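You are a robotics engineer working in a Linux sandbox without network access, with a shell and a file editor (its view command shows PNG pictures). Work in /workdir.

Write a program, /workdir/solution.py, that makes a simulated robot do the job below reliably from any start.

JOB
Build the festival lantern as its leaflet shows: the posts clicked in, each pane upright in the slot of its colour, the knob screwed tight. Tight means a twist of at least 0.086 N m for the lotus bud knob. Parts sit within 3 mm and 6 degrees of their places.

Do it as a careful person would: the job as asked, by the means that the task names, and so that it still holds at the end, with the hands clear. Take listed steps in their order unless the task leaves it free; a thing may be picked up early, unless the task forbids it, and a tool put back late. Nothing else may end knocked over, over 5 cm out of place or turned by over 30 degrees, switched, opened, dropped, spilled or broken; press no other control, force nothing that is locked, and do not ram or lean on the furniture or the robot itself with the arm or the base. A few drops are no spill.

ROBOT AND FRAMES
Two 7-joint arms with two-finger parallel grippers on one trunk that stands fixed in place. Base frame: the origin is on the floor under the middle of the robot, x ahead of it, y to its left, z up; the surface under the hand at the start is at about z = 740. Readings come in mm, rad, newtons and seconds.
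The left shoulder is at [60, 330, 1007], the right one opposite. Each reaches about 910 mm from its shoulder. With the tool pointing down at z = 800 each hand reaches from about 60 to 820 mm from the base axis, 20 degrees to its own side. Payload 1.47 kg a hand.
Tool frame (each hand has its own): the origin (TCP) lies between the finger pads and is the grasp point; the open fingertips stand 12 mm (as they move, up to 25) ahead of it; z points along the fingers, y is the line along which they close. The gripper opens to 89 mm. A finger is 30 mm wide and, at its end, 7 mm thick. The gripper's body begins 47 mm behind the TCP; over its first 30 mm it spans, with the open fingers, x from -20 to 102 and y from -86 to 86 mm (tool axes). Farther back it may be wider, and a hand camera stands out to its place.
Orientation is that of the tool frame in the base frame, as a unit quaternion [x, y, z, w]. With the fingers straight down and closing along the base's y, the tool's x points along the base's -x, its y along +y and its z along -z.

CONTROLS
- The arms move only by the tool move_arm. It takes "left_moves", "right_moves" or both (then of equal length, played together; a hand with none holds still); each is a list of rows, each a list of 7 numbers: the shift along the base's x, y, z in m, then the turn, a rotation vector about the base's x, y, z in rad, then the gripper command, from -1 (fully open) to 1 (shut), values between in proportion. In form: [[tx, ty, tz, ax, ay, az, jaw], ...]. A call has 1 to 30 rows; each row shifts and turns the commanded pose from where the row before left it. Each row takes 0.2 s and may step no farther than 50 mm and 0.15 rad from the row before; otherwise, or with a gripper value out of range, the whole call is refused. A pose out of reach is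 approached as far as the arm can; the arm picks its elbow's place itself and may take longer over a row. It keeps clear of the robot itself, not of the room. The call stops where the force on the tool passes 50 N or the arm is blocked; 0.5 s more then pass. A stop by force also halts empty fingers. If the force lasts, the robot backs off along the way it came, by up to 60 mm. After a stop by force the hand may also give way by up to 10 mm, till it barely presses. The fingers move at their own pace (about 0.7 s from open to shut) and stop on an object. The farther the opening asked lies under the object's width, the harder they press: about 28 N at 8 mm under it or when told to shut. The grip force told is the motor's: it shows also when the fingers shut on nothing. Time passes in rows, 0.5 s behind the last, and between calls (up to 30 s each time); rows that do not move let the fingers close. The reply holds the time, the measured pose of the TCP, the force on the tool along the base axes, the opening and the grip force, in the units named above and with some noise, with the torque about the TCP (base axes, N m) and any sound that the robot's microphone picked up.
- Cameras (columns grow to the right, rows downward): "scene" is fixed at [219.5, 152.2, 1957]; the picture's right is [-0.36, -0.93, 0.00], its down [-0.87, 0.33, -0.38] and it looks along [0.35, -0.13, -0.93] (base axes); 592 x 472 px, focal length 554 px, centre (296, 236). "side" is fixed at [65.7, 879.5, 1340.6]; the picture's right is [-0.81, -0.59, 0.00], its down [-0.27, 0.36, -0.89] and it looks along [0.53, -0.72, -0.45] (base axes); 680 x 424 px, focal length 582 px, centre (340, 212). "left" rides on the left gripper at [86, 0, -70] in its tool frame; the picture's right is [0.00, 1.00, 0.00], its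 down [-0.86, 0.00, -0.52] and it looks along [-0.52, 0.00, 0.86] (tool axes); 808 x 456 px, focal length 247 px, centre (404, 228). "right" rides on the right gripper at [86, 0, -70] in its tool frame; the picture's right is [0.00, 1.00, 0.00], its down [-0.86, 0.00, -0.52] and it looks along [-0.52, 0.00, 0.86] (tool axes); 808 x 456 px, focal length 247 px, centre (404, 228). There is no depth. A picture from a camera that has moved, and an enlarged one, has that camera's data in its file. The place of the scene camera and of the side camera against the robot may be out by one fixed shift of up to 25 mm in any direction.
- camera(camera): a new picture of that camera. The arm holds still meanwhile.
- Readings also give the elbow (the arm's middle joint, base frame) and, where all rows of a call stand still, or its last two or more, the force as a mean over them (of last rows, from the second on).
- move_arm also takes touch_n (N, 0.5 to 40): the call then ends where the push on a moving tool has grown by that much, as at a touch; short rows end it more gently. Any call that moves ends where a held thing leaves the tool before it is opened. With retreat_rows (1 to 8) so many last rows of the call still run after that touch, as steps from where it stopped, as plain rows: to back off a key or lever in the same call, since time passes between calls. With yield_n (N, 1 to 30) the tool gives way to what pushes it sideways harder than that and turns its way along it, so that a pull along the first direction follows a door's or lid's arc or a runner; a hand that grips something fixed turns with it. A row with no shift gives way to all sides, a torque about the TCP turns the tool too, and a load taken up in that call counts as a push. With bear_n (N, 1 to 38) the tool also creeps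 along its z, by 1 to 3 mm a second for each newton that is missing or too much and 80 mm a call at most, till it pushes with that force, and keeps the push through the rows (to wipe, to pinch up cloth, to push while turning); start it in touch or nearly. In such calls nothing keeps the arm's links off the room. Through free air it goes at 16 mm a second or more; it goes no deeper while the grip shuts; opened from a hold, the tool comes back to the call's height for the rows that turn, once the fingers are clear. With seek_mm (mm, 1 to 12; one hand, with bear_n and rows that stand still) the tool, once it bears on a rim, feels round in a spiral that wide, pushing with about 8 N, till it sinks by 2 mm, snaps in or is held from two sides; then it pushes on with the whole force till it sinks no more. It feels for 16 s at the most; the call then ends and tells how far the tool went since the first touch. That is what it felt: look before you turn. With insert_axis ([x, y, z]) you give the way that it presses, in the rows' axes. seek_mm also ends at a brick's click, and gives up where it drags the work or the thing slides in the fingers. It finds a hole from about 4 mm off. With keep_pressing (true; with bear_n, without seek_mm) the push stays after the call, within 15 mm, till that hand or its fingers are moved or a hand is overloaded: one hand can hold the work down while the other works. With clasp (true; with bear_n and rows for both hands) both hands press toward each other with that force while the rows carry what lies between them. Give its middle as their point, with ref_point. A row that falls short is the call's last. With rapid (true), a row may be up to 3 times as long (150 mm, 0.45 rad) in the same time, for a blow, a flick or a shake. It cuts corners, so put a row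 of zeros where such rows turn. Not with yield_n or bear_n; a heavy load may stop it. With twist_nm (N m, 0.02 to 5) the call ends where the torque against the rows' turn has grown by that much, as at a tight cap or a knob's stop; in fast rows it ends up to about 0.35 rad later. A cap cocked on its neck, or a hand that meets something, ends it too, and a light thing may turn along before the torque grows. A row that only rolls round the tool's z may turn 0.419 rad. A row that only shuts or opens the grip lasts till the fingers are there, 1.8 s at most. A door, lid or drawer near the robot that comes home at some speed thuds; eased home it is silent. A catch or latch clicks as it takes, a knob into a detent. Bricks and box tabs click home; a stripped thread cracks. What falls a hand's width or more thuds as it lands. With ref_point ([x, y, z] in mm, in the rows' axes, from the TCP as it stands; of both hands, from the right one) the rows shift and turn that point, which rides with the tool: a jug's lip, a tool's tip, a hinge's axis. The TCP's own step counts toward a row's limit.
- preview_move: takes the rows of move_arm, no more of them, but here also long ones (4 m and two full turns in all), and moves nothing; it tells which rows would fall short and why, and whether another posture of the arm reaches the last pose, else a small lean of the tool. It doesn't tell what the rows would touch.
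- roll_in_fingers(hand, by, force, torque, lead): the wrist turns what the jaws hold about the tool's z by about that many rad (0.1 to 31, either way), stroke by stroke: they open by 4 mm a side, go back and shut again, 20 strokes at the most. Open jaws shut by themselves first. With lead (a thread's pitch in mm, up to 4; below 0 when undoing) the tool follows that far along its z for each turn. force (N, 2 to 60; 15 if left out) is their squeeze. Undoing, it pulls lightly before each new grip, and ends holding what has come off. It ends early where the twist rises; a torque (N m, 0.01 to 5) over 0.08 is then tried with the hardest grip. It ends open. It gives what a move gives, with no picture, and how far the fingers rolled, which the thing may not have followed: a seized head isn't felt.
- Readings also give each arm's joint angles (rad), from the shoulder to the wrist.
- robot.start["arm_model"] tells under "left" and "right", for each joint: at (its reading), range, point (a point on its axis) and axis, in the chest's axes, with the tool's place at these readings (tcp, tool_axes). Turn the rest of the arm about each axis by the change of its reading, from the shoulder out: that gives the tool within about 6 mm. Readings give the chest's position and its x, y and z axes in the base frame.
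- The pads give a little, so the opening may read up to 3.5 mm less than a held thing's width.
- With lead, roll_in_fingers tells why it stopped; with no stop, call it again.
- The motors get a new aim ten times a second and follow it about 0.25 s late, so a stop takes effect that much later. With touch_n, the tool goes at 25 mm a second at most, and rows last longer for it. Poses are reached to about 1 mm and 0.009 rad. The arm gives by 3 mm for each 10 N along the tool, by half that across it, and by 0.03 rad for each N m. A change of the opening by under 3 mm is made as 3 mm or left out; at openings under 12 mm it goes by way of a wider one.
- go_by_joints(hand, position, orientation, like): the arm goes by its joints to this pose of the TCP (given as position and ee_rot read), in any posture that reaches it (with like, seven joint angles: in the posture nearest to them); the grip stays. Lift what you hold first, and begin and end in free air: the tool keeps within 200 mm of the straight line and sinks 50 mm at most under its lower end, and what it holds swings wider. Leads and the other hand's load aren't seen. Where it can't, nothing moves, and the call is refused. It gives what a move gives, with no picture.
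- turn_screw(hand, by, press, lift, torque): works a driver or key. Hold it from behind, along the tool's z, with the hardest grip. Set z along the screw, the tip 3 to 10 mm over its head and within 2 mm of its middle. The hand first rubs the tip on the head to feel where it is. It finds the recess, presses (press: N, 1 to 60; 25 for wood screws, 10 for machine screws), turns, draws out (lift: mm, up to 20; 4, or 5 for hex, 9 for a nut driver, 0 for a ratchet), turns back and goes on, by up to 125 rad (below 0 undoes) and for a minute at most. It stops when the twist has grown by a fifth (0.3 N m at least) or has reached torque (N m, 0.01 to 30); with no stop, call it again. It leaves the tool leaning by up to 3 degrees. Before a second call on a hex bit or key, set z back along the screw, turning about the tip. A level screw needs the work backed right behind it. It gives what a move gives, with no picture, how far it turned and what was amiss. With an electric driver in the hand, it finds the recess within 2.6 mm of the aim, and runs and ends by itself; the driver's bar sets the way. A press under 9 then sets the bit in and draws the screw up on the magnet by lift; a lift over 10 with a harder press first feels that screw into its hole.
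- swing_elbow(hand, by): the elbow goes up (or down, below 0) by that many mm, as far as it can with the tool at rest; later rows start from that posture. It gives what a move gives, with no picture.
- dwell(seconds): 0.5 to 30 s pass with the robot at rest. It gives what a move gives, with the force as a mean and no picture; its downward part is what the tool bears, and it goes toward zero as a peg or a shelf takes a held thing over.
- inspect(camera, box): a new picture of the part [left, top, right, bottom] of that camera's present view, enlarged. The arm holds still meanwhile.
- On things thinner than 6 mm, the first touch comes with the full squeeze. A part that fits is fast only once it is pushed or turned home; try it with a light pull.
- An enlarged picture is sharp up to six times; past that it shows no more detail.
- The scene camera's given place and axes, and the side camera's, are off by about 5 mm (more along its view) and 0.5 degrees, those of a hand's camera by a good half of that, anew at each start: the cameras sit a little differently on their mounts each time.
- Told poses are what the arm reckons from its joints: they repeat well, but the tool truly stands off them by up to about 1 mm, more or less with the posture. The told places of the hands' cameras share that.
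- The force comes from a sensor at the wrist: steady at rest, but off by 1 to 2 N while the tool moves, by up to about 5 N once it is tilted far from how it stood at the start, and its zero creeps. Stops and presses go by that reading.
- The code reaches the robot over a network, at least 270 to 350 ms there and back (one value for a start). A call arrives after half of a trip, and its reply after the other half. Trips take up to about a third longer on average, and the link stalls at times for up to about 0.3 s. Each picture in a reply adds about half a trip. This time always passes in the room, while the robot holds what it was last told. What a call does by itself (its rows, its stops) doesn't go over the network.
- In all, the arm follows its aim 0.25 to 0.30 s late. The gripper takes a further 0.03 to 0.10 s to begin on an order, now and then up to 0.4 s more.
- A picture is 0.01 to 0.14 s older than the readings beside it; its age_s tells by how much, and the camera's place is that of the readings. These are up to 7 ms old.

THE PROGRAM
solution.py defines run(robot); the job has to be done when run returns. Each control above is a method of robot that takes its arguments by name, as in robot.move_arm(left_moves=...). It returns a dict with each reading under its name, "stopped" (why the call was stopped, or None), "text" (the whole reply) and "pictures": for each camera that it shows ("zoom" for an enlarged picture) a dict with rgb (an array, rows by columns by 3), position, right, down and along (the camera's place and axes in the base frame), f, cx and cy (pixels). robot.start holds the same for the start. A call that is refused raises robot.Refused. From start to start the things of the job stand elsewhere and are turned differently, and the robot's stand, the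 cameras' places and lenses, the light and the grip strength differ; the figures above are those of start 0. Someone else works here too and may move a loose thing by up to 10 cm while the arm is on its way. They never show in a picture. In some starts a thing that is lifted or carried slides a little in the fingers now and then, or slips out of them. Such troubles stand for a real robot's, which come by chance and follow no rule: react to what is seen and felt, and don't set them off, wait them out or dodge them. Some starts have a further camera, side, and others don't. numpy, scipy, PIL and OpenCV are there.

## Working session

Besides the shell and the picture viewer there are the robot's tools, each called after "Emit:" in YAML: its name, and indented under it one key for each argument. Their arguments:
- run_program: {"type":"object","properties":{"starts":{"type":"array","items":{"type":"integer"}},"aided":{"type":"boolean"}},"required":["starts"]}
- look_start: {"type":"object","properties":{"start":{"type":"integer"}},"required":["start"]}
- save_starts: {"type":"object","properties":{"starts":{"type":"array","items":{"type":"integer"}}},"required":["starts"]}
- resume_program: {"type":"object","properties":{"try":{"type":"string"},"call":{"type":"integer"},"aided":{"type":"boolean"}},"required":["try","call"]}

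Start 0 reads:
time: 0.0
left_position: [455.7, 661.6, 1039.2]
left_ee_rot: [-0.002, 1.0, -0.001, -0.001]
left_contact_force: [0.0, 0.0, 0.0]
left_torque: [0.0, 0.0, 0.0]
left_width: 88.9
left_grasp_force: 0.1
left_joint angles: [-0.471, 0.133, -0.244, 1.676, 0.031, 1.339, 2.424]
left_elbow: [133.9, 381.9, 1290.9]
right_position: [338.4, -618.7, 1052.7]
right_ee_rot: [0.001, 1.0, 0.0, 0.002]
right_contact_force: [0.0, 0.0, 0.0]
right_torque: [0.0, 0.0, 0.0]
right_width: 88.9
right_grasp_force: 0.2
right_joint angles: [-0.501, -0.278, -0.265, 2.072, -0.072, 1.337, 2.405]
right_elbow: [25.9, -327.1, 1303.0]
chest position: [-0.0, 0.1, 1007.1]
chest axes: [[1.0, 0.0004, 0.0], [-0.0004, 1.0, 0.0], [0.0, 0.0, 1.0]]
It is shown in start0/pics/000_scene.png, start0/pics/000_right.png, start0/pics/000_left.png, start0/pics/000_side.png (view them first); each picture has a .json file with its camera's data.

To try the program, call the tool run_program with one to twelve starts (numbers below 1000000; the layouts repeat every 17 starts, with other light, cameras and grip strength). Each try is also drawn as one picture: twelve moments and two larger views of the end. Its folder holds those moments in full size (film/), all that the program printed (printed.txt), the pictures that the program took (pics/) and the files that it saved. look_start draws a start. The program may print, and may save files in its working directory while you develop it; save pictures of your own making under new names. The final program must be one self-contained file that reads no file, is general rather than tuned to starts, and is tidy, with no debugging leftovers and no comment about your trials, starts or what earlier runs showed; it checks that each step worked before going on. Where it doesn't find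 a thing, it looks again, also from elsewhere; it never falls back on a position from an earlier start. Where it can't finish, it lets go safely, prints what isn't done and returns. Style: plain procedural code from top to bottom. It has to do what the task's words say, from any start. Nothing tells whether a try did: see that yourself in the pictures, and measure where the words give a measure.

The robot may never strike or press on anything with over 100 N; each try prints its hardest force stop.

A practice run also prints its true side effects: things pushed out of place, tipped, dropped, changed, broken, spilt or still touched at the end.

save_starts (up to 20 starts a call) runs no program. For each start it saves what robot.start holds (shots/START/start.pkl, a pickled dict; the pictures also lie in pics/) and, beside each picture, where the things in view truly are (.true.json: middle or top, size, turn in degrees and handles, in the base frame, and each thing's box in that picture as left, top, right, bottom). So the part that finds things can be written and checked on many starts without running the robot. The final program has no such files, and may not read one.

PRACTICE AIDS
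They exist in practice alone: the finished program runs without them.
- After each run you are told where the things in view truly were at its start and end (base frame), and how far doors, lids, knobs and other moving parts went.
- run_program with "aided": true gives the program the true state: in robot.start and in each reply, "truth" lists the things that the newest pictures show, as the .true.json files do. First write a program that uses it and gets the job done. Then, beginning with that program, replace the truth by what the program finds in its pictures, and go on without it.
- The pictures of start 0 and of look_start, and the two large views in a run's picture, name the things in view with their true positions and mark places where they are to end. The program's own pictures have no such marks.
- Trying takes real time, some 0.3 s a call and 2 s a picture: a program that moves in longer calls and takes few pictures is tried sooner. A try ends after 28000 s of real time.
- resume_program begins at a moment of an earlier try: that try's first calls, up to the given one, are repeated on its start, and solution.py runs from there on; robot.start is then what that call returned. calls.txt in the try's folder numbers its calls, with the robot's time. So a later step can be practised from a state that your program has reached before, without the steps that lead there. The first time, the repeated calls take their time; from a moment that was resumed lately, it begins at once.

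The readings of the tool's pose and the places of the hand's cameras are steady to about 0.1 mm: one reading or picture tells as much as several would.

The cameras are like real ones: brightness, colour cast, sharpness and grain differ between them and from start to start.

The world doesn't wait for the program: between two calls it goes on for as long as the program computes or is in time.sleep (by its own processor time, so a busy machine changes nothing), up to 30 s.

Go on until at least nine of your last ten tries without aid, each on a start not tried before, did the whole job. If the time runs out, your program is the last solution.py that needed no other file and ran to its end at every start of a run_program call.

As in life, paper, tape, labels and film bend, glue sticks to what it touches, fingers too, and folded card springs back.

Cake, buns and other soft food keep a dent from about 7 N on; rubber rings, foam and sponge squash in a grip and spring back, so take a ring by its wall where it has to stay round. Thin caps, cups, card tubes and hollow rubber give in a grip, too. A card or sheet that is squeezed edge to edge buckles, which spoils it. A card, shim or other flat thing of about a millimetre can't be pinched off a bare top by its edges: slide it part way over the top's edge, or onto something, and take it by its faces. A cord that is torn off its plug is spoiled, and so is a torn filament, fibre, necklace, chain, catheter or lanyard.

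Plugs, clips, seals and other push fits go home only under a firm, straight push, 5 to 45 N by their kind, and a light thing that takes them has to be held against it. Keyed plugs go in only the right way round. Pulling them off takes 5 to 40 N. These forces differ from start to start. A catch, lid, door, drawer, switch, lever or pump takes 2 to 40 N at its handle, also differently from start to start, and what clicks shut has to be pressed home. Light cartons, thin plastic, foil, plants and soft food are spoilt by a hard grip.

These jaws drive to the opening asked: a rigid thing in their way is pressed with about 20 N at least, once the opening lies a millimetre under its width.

```bash
cd /workdir; ls -laR . | head -50; cat start0/pics/*.json; nproc; free -g; python3 -c "import cv2, scipy, numpy; print(cv2.__version__, scipy.__version__, numpy.__version__)"
```

```text
.:
total 16
drwxr-xr-x  4 agent agent 4096 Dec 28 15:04 .
drwxr-xr-x 22 root  root  4096 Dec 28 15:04 ..
drwxr-xr-x  2 agent agent 4096 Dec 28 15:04 pics
drwxr-xr-x  3 agent agent 4096 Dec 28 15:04 start0

./pics:
total 8
drwxr-xr-x 2 agent agent 4096 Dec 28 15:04 .
drwxr-xr-x 4 agent agent 4096 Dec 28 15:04 ..

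./start0:
total 12
drwxr-xr-x 3 agent agent 4096 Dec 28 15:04 .
drwxr-xr-x 4 agent agent 4096 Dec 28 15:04 ..
drwxr-xr-x 2 agent agent 4096 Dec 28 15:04 pics

./start0/pics:
total 1872
drwxr-xr-x 2 agent agent   4096 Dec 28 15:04 .
drwxr-xr-x 3 agent agent   4096 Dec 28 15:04 ..
-rw-r--r-- 1 agent agent    192 Jan  1  1970 000_left.json
-rw-r--r-- 1 agent agent 538959 Jan  1  1970 000_left.png
-rw-r--r-- 1 agent agent    194 Jan  1  1970 000_right.json
-rw-r--r-- 1 agent agent 519325 Jan  1  1970 000_right.png
-rw-r--r-- 1 agent agent    196 Jan  1  1970 000_scene.json
-rw-r--r-- 1 agent agent 405993 Jan  1  1970 000_scene.png
-rw-r--r-- 1 agent agent    196 Jan  1  1970 000_side.json
-rw-r--r-- 1 agent agent 421691 Jan  1  1970 000_side.png
{"position": [369.4, 660.2, 1109.8], "right": [-0.0032, 1.0, -0.0011], "down": [0.8566, 0.0032, 0.516], "along": [0.516, 0.0007, -0.8566], "f": 247.2, "cx": 404.0, "cy": 228.0, "age_s": 0.027}{"position": [252.2, -617.7, 1122.0], "right": [0.0018, 1.0, -0.0004], "down": [0.8536, -0.0013, 0.521], "along": [0.521, -0.0013, -0.8536], "f": 247.2, "cx": 404.0, "cy": 228.0, "age_s": 0.052}{"position": [219.5, 152.2, 1957.0], "right": [-0.3557, -0.9346, 0.0], "down": [-0.866, 0.3296, -0.3762], "along": [0.3516, -0.1338, -0.9266], "f": 553.5, "cx": 296.0, "cy": 236.0, "age_s": 0.031}{"position": [65.7, 879.5, 1340.6], "right": [-0.8079, -0.5893, 0.0], "down": [-0.2653, 0.3637, -0.8929], "along": [0.5262, -0.7214, -0.4502], "f": 582.5, "cx": 340.0, "cy": 212.0, "age_s": 0.043}2
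               total        used        free      shared  buff/cache   available
Mem:               3           0           3           0           0           3
Swap:              0           0           0
4.12.0 1.16.1 2.3.5
```

View /workdir/start0/pics/000_scene.png

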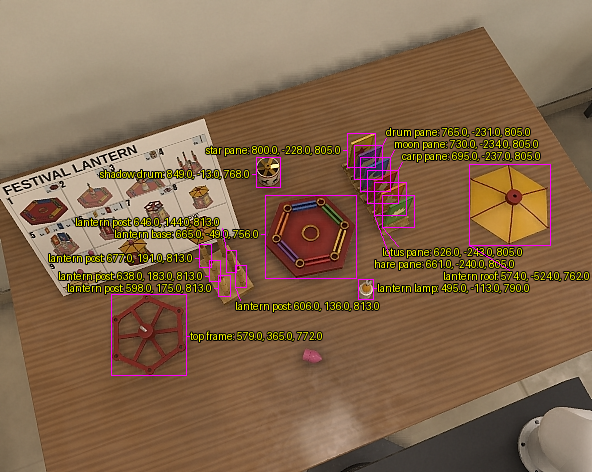

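View /workdir/start0/pics/000_side.png

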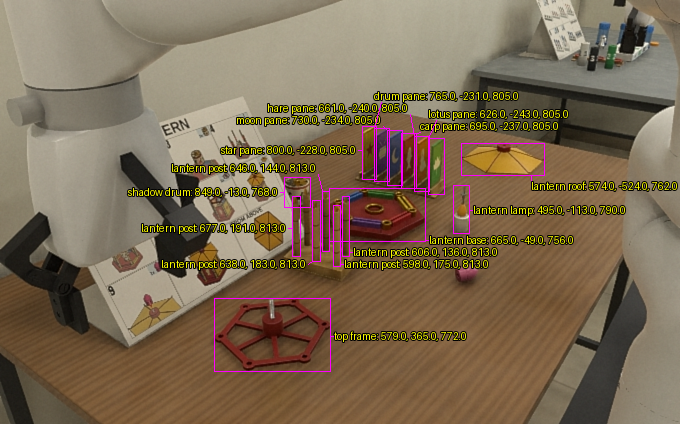

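View /workdir/start0/pics/000_left.png

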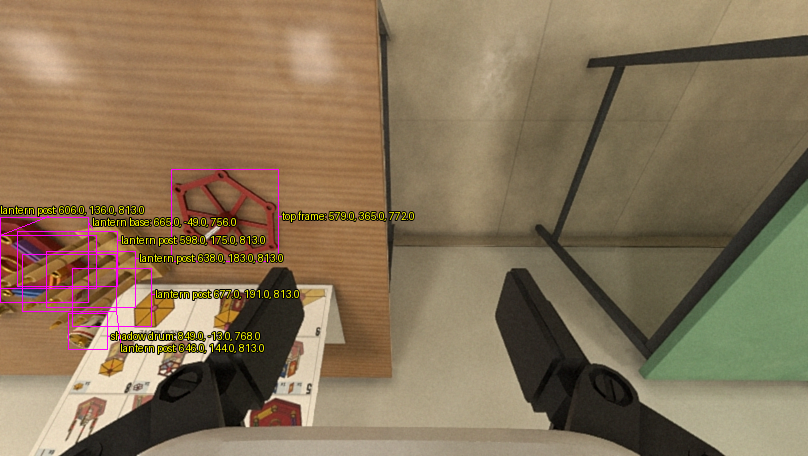

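View /workdir/start0/pics/000_right.png

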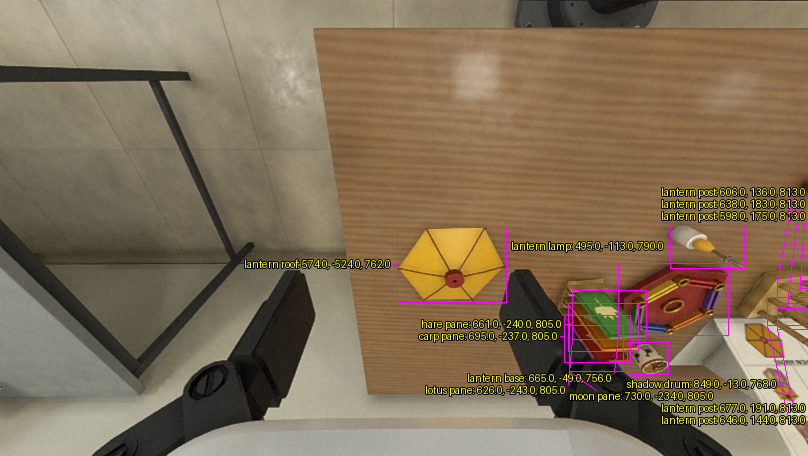

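Emit:
save_starts:
  starts: [0,1,2,3,4,5,6,7,8,9,10,11,12,13,14,15,16]

```text
shots/0: start.pkl, pics/000_scene.true.json, pics/000_right.true.json, pics/000_left.true.json, pics/000_side.true.json
shots/1: start.pkl, pics/000_scene.true.json, pics/000_right.true.json, pics/000_left.true.json, pics/000_side.true.json
shots/2: start.pkl, pics/000_scene.true.json, pics/000_right.true.json, pics/000_left.true.json, pics/000_side.true.json
shots/3: start.pkl, pics/000_scene.true.json, pics/000_right.true.json, pics/000_left.true.json, pics/000_side.true.json
shots/4: start.pkl, pics/000_scene.true.json, pics/000_right.true.json, pics/000_left.true.json, pics/000_side.true.json
shots/5: start.pkl, pics/000_scene.true.json, pics/000_right.true.json, pics/000_left.true.json, pics/000_side.true.json
shots/6: start.pkl, pics/000_scene.true.json, pics/000_right.true.json, pics/000_left.true.json, pics/000_side.true.json
shots/7: start.pkl, pics/000_scene.true.json, pics/000_right.true.json, pics/000_left.true.json, pics/000_side.true.json
shots/8: start.pkl, pics/000_scene.true.json, pics/000_right.true.json, pics/000_left.true.json, pics/000_side.true.json
shots/9: start.pkl, pics/000_scene.true.json, pics/000_right.true.json, pics/000_left.true.json, pics/000_side.true.json
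shots/10: start.pkl, pics/000_scene.true.json, pics/000_right.true.json, pics/000_left.true.json, pics/000_side.true.json
shots/11: start.pkl, pics/000_scene.true.json, pics/000_right.true.json, pics/000_left.true.json, pics/000_side.true.json
shots/12: start.pkl, pics/000_scene.true.json, pics/000_right.true.json, pics/000_left.true.json, pics/000_side.true.json
shots/13: start.pkl, pics/000_scene.true.json, pics/000_right.true.json, pics/000_left.true.json, pics/000_side.true.json
shots/14: start.pkl, pics/000_scene.true.json, pics/000_right.true.json, pics/000_left.true.json, pics/000_side.true.json
shots/15: start.pkl, pics/000_scene.true.json, pics/000_right.true.json, pics/000_left.true.json, pics/000_side.true.json
shots/16: start.pkl, pics/000_scene.true.json, pics/000_right.true.json, pics/000_left.true.json, pics/000_side.true.json
```

```bash
cd /workdir; ls shots/0 shots/0/pics; cat shots/0/pics/000_scene.true.json; echo; python3 -c "
import pickle
d=pickle.load(open('shots/0/start.pkl','rb'))
for k,v in d.items():
    if k!='pictures': print(k,':',v)
for k,v in d['pictures'].items():
    print(k,{a:(b if a!='rgb' else b.shape) for a,b in v.items()})
"
```

```text
shots/0:
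pics
start.pkl

shots/0/pics:
000_left.json
000_left.png
000_left.true.json
000_right.json
000_right.png
000_right.true.json
000_scene.json
000_scene.png
000_scene.true.json
000_side.json
000_side.png
000_side.true.json
{"time_s": 0.0, "things": [{"name": "lantern base", "centre": [665.0, -49.0, 756.0], "size": [216.0, 187.0, 32.0], "yaw": -99.0, "tilt": 0, "foot_top_z": [740.0, 772.0], "box": [265, 195, 356, 278]}, {"name": "lantern lamp", "centre": [495.0, -113.0, 790.0], "size": [30.0, 30.0, 100.0], "yaw": -7.0, "tilt": 0, "foot_top_z": [740.0, 840.0], "box": [358, 279, 373, 299]}, {"name": "shadow drum", "centre": [849.0, -13.0, 768.0], "size": [54.0, 54.0, 56.0], "yaw": -159.0, "tilt": 0, "foot_top_z": [740.0, 796.0], "box": [256, 157, 280, 187]}, {"name": "carp pane", "centre": [695.0, -237.0, 805.0], "size": [59.0, 5.0, 118.0], "yaw": -85.0, "tilt": 0, "foot_top_z": [746.0, 864.0], "box": [367, 170, 398, 203]}, {"name": "star pane", "centre": [800.0, -228.0, 805.0], "size": [59.0, 5.0, 118.0], "yaw": -85.0, "tilt": 0, "foot_top_z": [746.0, 864.0], "box": [347, 133, 375, 167]}, {"name": "lotus pane", "centre": [626.0, -243.0, 805.0], "size": [59.0, 5.0, 118.0], "yaw": -85.0, "tilt": 0, "foot_top_z": [746.0, 864.0], "box": [382, 195, 414, 227]}, {"name": "moon pane", "centre": [730.0, -234.0, 805.0], "size": [59.0, 5.0, 118.0], "yaw": -85.0, "tilt": 0, "foot_top_z": [746.0, 864.0], "box": [360, 157, 390, 191]}, {"name": "hare pane", "centre": [661.0, -240.0, 805.0], "size": [59.0, 5.0, 118.0], "yaw": -85.0, "tilt": 0, "foot_top_z": [746.0, 864.0], "box": [374, 182, 406, 215]}, {"name": "drum pane", "centre": [765.0, -231.0, 805.0], "size": [59.0, 5.0, 118.0], "yaw": -85.0, "tilt": 0, "foot_top_z": [746.0, 864.0], "box": [354, 145, 382, 179]}, {"name": "top frame", "centre":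 [579.0, 365.0, 772.0], "size": [179.0, 157.0, 64.0], "yaw": 167.0, "tilt": 0, "foot_top_z": [740.0, 804.0], "box": [111, 294, 186, 375]}, {"name": "lantern roof", "centre": [574.0, -524.0, 762.0], "size": [208.0, 180.0, 44.0], "yaw": 31.0, "tilt": 0, "foot_top_z": [740.0, 784.0], "box": [469, 164, 550, 245]}, {"name": "lantern post", "centre": [598.0, 175.0, 813.0], "size": [12.0, 12.0, 136.0], "yaw": -79.0, "tilt": 0, "foot_top_z": [745.0, 881.0], "box": [218, 275, 230, 296]}, {"name": "lantern post", "centre": [638.0, 183.0, 813.0], "size": [12.0, 12.0, 136.0], "yaw": -79.0, "tilt": 0, "foot_top_z": [745.0, 881.0], "box": [209, 260, 220, 281]}, {"name": "lantern post", "centre": [677.0, 191.0, 813.0], "size": [12.0, 12.0, 136.0], "yaw": -79.0, "tilt": 0, "foot_top_z": [745.0, 881.0], "box": [199, 244, 211, 267]}, {"name": "lantern post", "centre": [606.0, 136.0, 813.0], "size": [12.0, 12.0, 136.0], "yaw": -79.0, "tilt": 0, "foot_top_z": [745.0, 881.0], "box": [235, 265, 246, 287]}, {"name": "lantern post", "centre": [646.0, 144.0, 813.0], "size": [12.0, 12.0, 136.0], "yaw": -79.0, "tilt": 0, "foot_top_z": [745.0, 881.0], "box": [226, 250, 236, 272]}]}
stopped : None
text : time: 0.0
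left_position: [455.7, 661.6, 1039.2]
left_ee_rot: [-0.002, 1.0, -0.001, -0.001]
left_contact_force: [0.0, 0.0, 0.0]
left_torque: [0.0, 0.0, 0.0]
left_width: 88.9
left_grasp_force: 0.1
left_joint angles: [-0.471, 0.133, -0.244, 1.676, 0.031, 1.339, 2.424]
left_elbow: [133.9, 381.9, 1290.9]
right_position: [338.4, -618.7, 1052.7]
right_ee_rot: [0.001, 1.0, 0.0, 0.002]
right_contact_force: [0.0, 0.0, 0.0]
right_torque: [0.0, 0.0, 0.0]
right_width: 88.9
right_grasp_force: 0.2
right_joint angles: [-0.501, -0.278, -0.265, 2.072, -0.072, 1.337, 2.405]
right_elbow: [25.9, -327.1, 1303.0]
chest position: [-0.0, 0.1, 1007.1]
chest axes: [[1.0, 0.0004, 0.0], [-0.0004, 1.0, 0.0], [0.0, 0.0, 1.0]]
time : 0.0
left_position : [455.7, 661.6, 1039.2]
left_ee_rot : [-0.002, 1.0, -0.001, -0.001]
left_contact_force : [0.0, 0.0, 0.0]
left_torque : [0.0, 0.0, 0.0]
left_width : 88.9
left_grasp_force : 0.1
left_joint angles : [-0.471, 0.133, -0.244, 1.676, 0.031, 1.339, 2.424]
left_elbow : [133.9, 381.9, 1290.9]
right_position : [338.4, -618.7, 1052.7]
right_ee_rot : [0.001, 1.0, 0.0, 0.002]
right_contact_force : [0.0, 0.0, 0.0]
right_torque : [0.0, 0.0, 0.0]
right_width : 88.9
right_grasp_force : 0.2
right_joint angles : [-0.501, -0.278, -0.265, 2.072, -0.072, 1.337, 2.405]
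right_elbow : [25.9, -327.1, 1303.0]
chest position : [-0.0, 0.1, 1007.1]
chest axes : [[1.0, 0.0004, 0.0], [-0.0004, 1.0, 0.0], [0.0, 0.0, 1.0]]
arm_model : {'left': {'at': [-0.47089, 0.13352, -0.24417, 1.67587, 0.03229, 1.33867, 2.42339], 'range': [[-3.05433, 3.05433], [-2.02458, 2.05949], [-3.05433, 3.05433], [-0.05236, 3.15905], [-3.05433, 3.05433], [-1.65806, 3.10669], [-3.05433, 3.05433]], 'point': [[60.0, 330.0, 0.0], [60.0, 330.0, 0.0], [94.8, 347.7, 290.4], [134.0, 381.9, 283.6], [399.5, 611.7, 279.4], [399.5, 611.7, 279.4], [456.4, 661.8, 182.2]], 'axis': [[0.0, 0.0, -1.0], [-0.4537, 0.8912, 0.0], [-0.1186, -0.0604, -0.9911], [-0.6538, 0.756, 0.0322], [-0.7307, -0.6419, 0.2323], [-0.6598, 0.7514, 0.0008], [0.0024, 0.001, 1.0]], 'slides': [False, False, False, False, False, False, False], 'tcp': [456.0, 661.6, 32.4], 'tool_axes': [[-1.0, -0.0024, 0.0024], [-0.0024, 1.0, -0.001], [-0.0024, -0.001, -1.0]]}, 'right': {'at': [-0.50126, -0.27838, -0.26459, 2.07136, -0.07173, 1.33762, 2.40489], 'range': [[-3.05433, 3.05433], [-2.02458, 2.05949], [-3.05433, 3.05433], [-0.05236, 3.15905], [-3.05433, 3.05433], [-1.65806, 3.10669], [-3.05433, 3.05433]], 'point': [[60.0, -330.0, 0.0], [60.0, -330.0, 0.0], [-10.6, -291.3, 281.7], [25.5, -326.8, 295.6], [281.1, -567.5, 292.5], [281.1, -567.5, 292.5], [337.6, -618.8, 195.7]], 'axis': [[0.0, 0.0, 1.0], [0.4806, 0.877, 0.0], [-0.2409, 0.132, 0.9615], [0.6844, 0.7256, 0.0719], [0.7194, -0.6558, -0.2288], [0.6741, 0.7387, 0.0021], [0.0032, 0.0, -1.0]], 'slides': [False, False, False, False, False, False, False], 'tcp': [338.1, -618.8, 45.9], 'tool_axes': [[-1.0, 0.003, -0.0032], [0.003, 1.0, 0.0], [0.0032, 0.0, -1.0]]}}
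scene {'position': array([ 219.5,  152.2, 1957. ]), 'right': array([-0.3557, -0.9346,  0.    ]), 'down': array([-0.866 ,  0.3296, -0.3762]), 'along': array([ 0.3516, -0.1338, -0.9266]), 'f': 553.5, 'cx': 296.0, 'cy': 236.0, 'age_s': 0.031, 'rgb': (472, 592, 3)}
right {'position': array([ 252.2, -617.7, 1122. ]), 'right': array([ 1.8e-03,  1.0e+00, -4.0e-04]), 'down': array([ 0.8536, -0.0013,  0.521 ]), 'along': array([ 0.521 , -0.0013, -0.8536]), 'f': 247.2, 'cx': 404.0, 'cy': 228.0, 'age_s': 0.052, 'rgb': (456, 808, 3)}
left {'position': array([ 369.4,  660.2, 1109.8]), 'right': array([-0.0032,  1.    , -0.0011]), 'down': array([0.8566, 0.0032, 0.516 ]), 'along': array([ 5.160e-01,  7.000e-04, -8.566e-01]), 'f': 247.2, 'cx': 404.0, 'cy': 228.0, 'age_s': 0.027, 'rgb': (456, 808, 3)}
side {'position': array([  65.7,  879.5, 1340.6]), 'right': array([-0.8079, -0.5893,  0.    ]), 'down': array([-0.2653,  0.3637, -0.8929]), 'along': array([ 0.5262, -0.7214, -0.4502]), 'f': 582.5, 'cx': 340.0, 'cy': 212.0, 'age_s': 0.043, 'rgb': (424, 680, 3)}
```

```bash
cd /workdir; mkdir -p v; python3 -c "
import pickle,numpy as np,cv2
ims=[]
for s in range(17):
    d=pickle.load(open(f'shots/{s}/start.pkl','rb'))
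    p=d['pictures']['scene']
    print(s,list(d['pictures']),p['rgb'].shape,p['position'],p['along'],p['f'],d['left_position'],d['right_position'],d['chest position'],d['pictures']['left']['f'],d['pictures']['left']['rgb'].shape)
    im=np.array(p['rgb'])[:,:,::-1].copy()
    cv2.putText(im,str(s),(5,25),0,1,(0,255,255),2)
    ims.append(cv2.resize(im,(592,472)))
ims.append(ims[0]*0)
for k in range(3):
    cv2.imwrite(f'v/scenes{k}.png',np.vstack([np.hstack(ims[k*6:k*6+3]),np.hstack(ims[k*6+3:k*6+6])]))
"
```

```text
0 ['scene', 'right', 'left', 'side'] (472, 592, 3) [ 219.5  152.2 1957. ] [ 0.3516 -0.1338 -0.9266] 553.5 [455.7, 661.6, 1039.2] [338.4, -618.7, 1052.7] [-0.0, 0.1, 1007.1] 247.2 (456, 808, 3)
1 ['scene', 'right', 'left', 'side'] (472, 592, 3) [ 232.8  -87.3 1928.7] [ 0.3476 -0.0071 -0.9376] 574.9 [490.5, 615.5, 1013.1] [395.9, -239.5, 1073.0] [0.1, 0.1, 1007.0] 247.2 (456, 808, 3)
2 ['scene', 'right', 'left', 'side'] (472, 592, 3) [ 132.7 -293.  2177.5] [ 0.3456  0.1785 -0.9212] 648.4 [427.5, 178.3, 1080.0] [355.3, -600.8, 1028.5] [0.1, -0.1, 1006.9] 247.2 (456, 808, 3)
3 ['scene', 'right', 'left', 'side'] (472, 592, 3) [ 403.5  -50.  1852.9] [ 0.2234  0.0098 -0.9747] 539.6 [447.6, 116.2, 1004.2] [420.1, -195.4, 1046.4] [0.0, -0.1, 1007.1] 247.2 (456, 808, 3)
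4 ['scene', 'right', 'left', 'side'] (472, 592, 3) [ 369.4  -78.  1965.1] [ 0.264   0.0544 -0.963 ] 517.8 [411.2, 212.4, 1033.1] [349.8, -607.5, 1061.0] [0.0, -0.0, 1007.0] 247.2 (456, 808, 3)
5 ['scene', 'right', 'left', 'side'] (472, 592, 3) [ 375.3  -52.4 1995.9] [ 0.2279 -0.0234 -0.9734] 561.5 [469.1, 645.0, 1017.5] [419.3, -196.0, 1068.3] [-0.0, -0.1, 1007.0] 247.2 (456, 808, 3)
6 ['scene', 'right', 'left', 'side'] (472, 592, 3) [ 330.8  -50.8 1969.1] [ 0.2737  0.0306 -0.9613] 566.4 [453.4, 300.7, 1048.6] [378.0, -573.5, 1090.3] [-0.1, 0.1, 1007.1] 247.2 (456, 808, 3)
7 ['scene', 'right', 'left', 'side'] (472, 592, 3) [ 322.7 -186.4 2009.7] [ 0.3061  0.1331 -0.9426] 616.1 [338.3, 618.3, 1046.2] [455.5, -661.8, 1050.0] [0.3, 0.1, 1007.2] 247.2 (456, 808, 3)
8 ['scene', 'right', 'left', 'side'] (472, 592, 3) [ 178.2  304.2 2222.4] [ 0.3416 -0.1289 -0.931 ] 648.4 [425.8, 181.6, 1026.7] [409.0, -215.9, 1078.8] [-0.1, 0.1, 1007.1] 247.2 (456, 808, 3)
9 ['scene', 'right', 'left', 'side'] (472, 592, 3) [ 266.9  -93.2 1889.2] [ 0.3373  0.0448 -0.9403] 522.6 [591.9, 233.8, 994.5] [400.5, -231.9, 1059.9] [-0.1, 0.1, 1006.9] 247.2 (456, 808, 3)
10 ['scene', 'right', 'left', 'side'] (472, 592, 3) [ 791.5 -113.9 1958. ] [-0.1688  0.0233 -0.9854] 407.1 [438.3, 148.8, 1060.7] [352.7, -603.3, 1067.7] [0.2, -0.0, 1007.0] 247.2 (456, 808, 3)
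11 ['scene', 'right', 'left', 'side'] (472, 592, 3) [ 513.3   99.4 2012.7] [ 0.1628 -0.0266 -0.9863] 569.6 [443.8, 675.0, 1033.0] [417.2, -199.2, 1034.7] [0.2, 0.0, 1007.0] 247.2 (456, 808, 3)
12 ['scene', 'right', 'left', 'side'] (472, 592, 3) [ 606.6 -118.2 1969.2] [ 0.0214  0.1016 -0.9946] 434.6 [447.9, 670.7, 1008.5] [420.5, -193.6, 1013.6] [-0.1, -0.1, 1007.1] 247.2 (456, 808, 3)
13 ['scene', 'right', 'left', 'side'] (472, 592, 3) [ 282.6  274.  1919.8] [ 0.3167 -0.1427 -0.9377] 631.8 [428.2, 175.4, 1053.5] [447.6, -671.2, 1031.8] [-0.0, 0.0, 1007.2] 247.2 (456, 808, 3)
14 ['scene', 'right', 'left', 'side'] (472, 592, 3) [ 338.   -13.3 1861.9] [ 0.2956  0.0423 -0.9544] 528.5 [413.0, 209.0, 1061.8] [434.1, -160.9, 992.9] [0.0, -0.2, 1007.0] 247.2 (456, 808, 3)
15 ['scene', 'right', 'left', 'side'] (472, 592, 3) [ 291.   226.4 1919.8] [ 0.3238 -0.1324 -0.9368] 557.8 [356.8, 599.3, 1066.5] [437.0, -153.8, 1052.3] [-0.0, 0.1, 1006.9] 247.2 (456, 808, 3)
16 ['scene', 'right', 'left', 'side'] (472, 592, 3) [ 381.6 -103.5 1947.9] [ 0.2509  0.1059 -0.9622] 561.2 [460.5, 253.1, 1015.6] [465.2, -649.8, 993.8] [0.1, -0.1, 1007.0] 247.2 (456, 808, 3)
```

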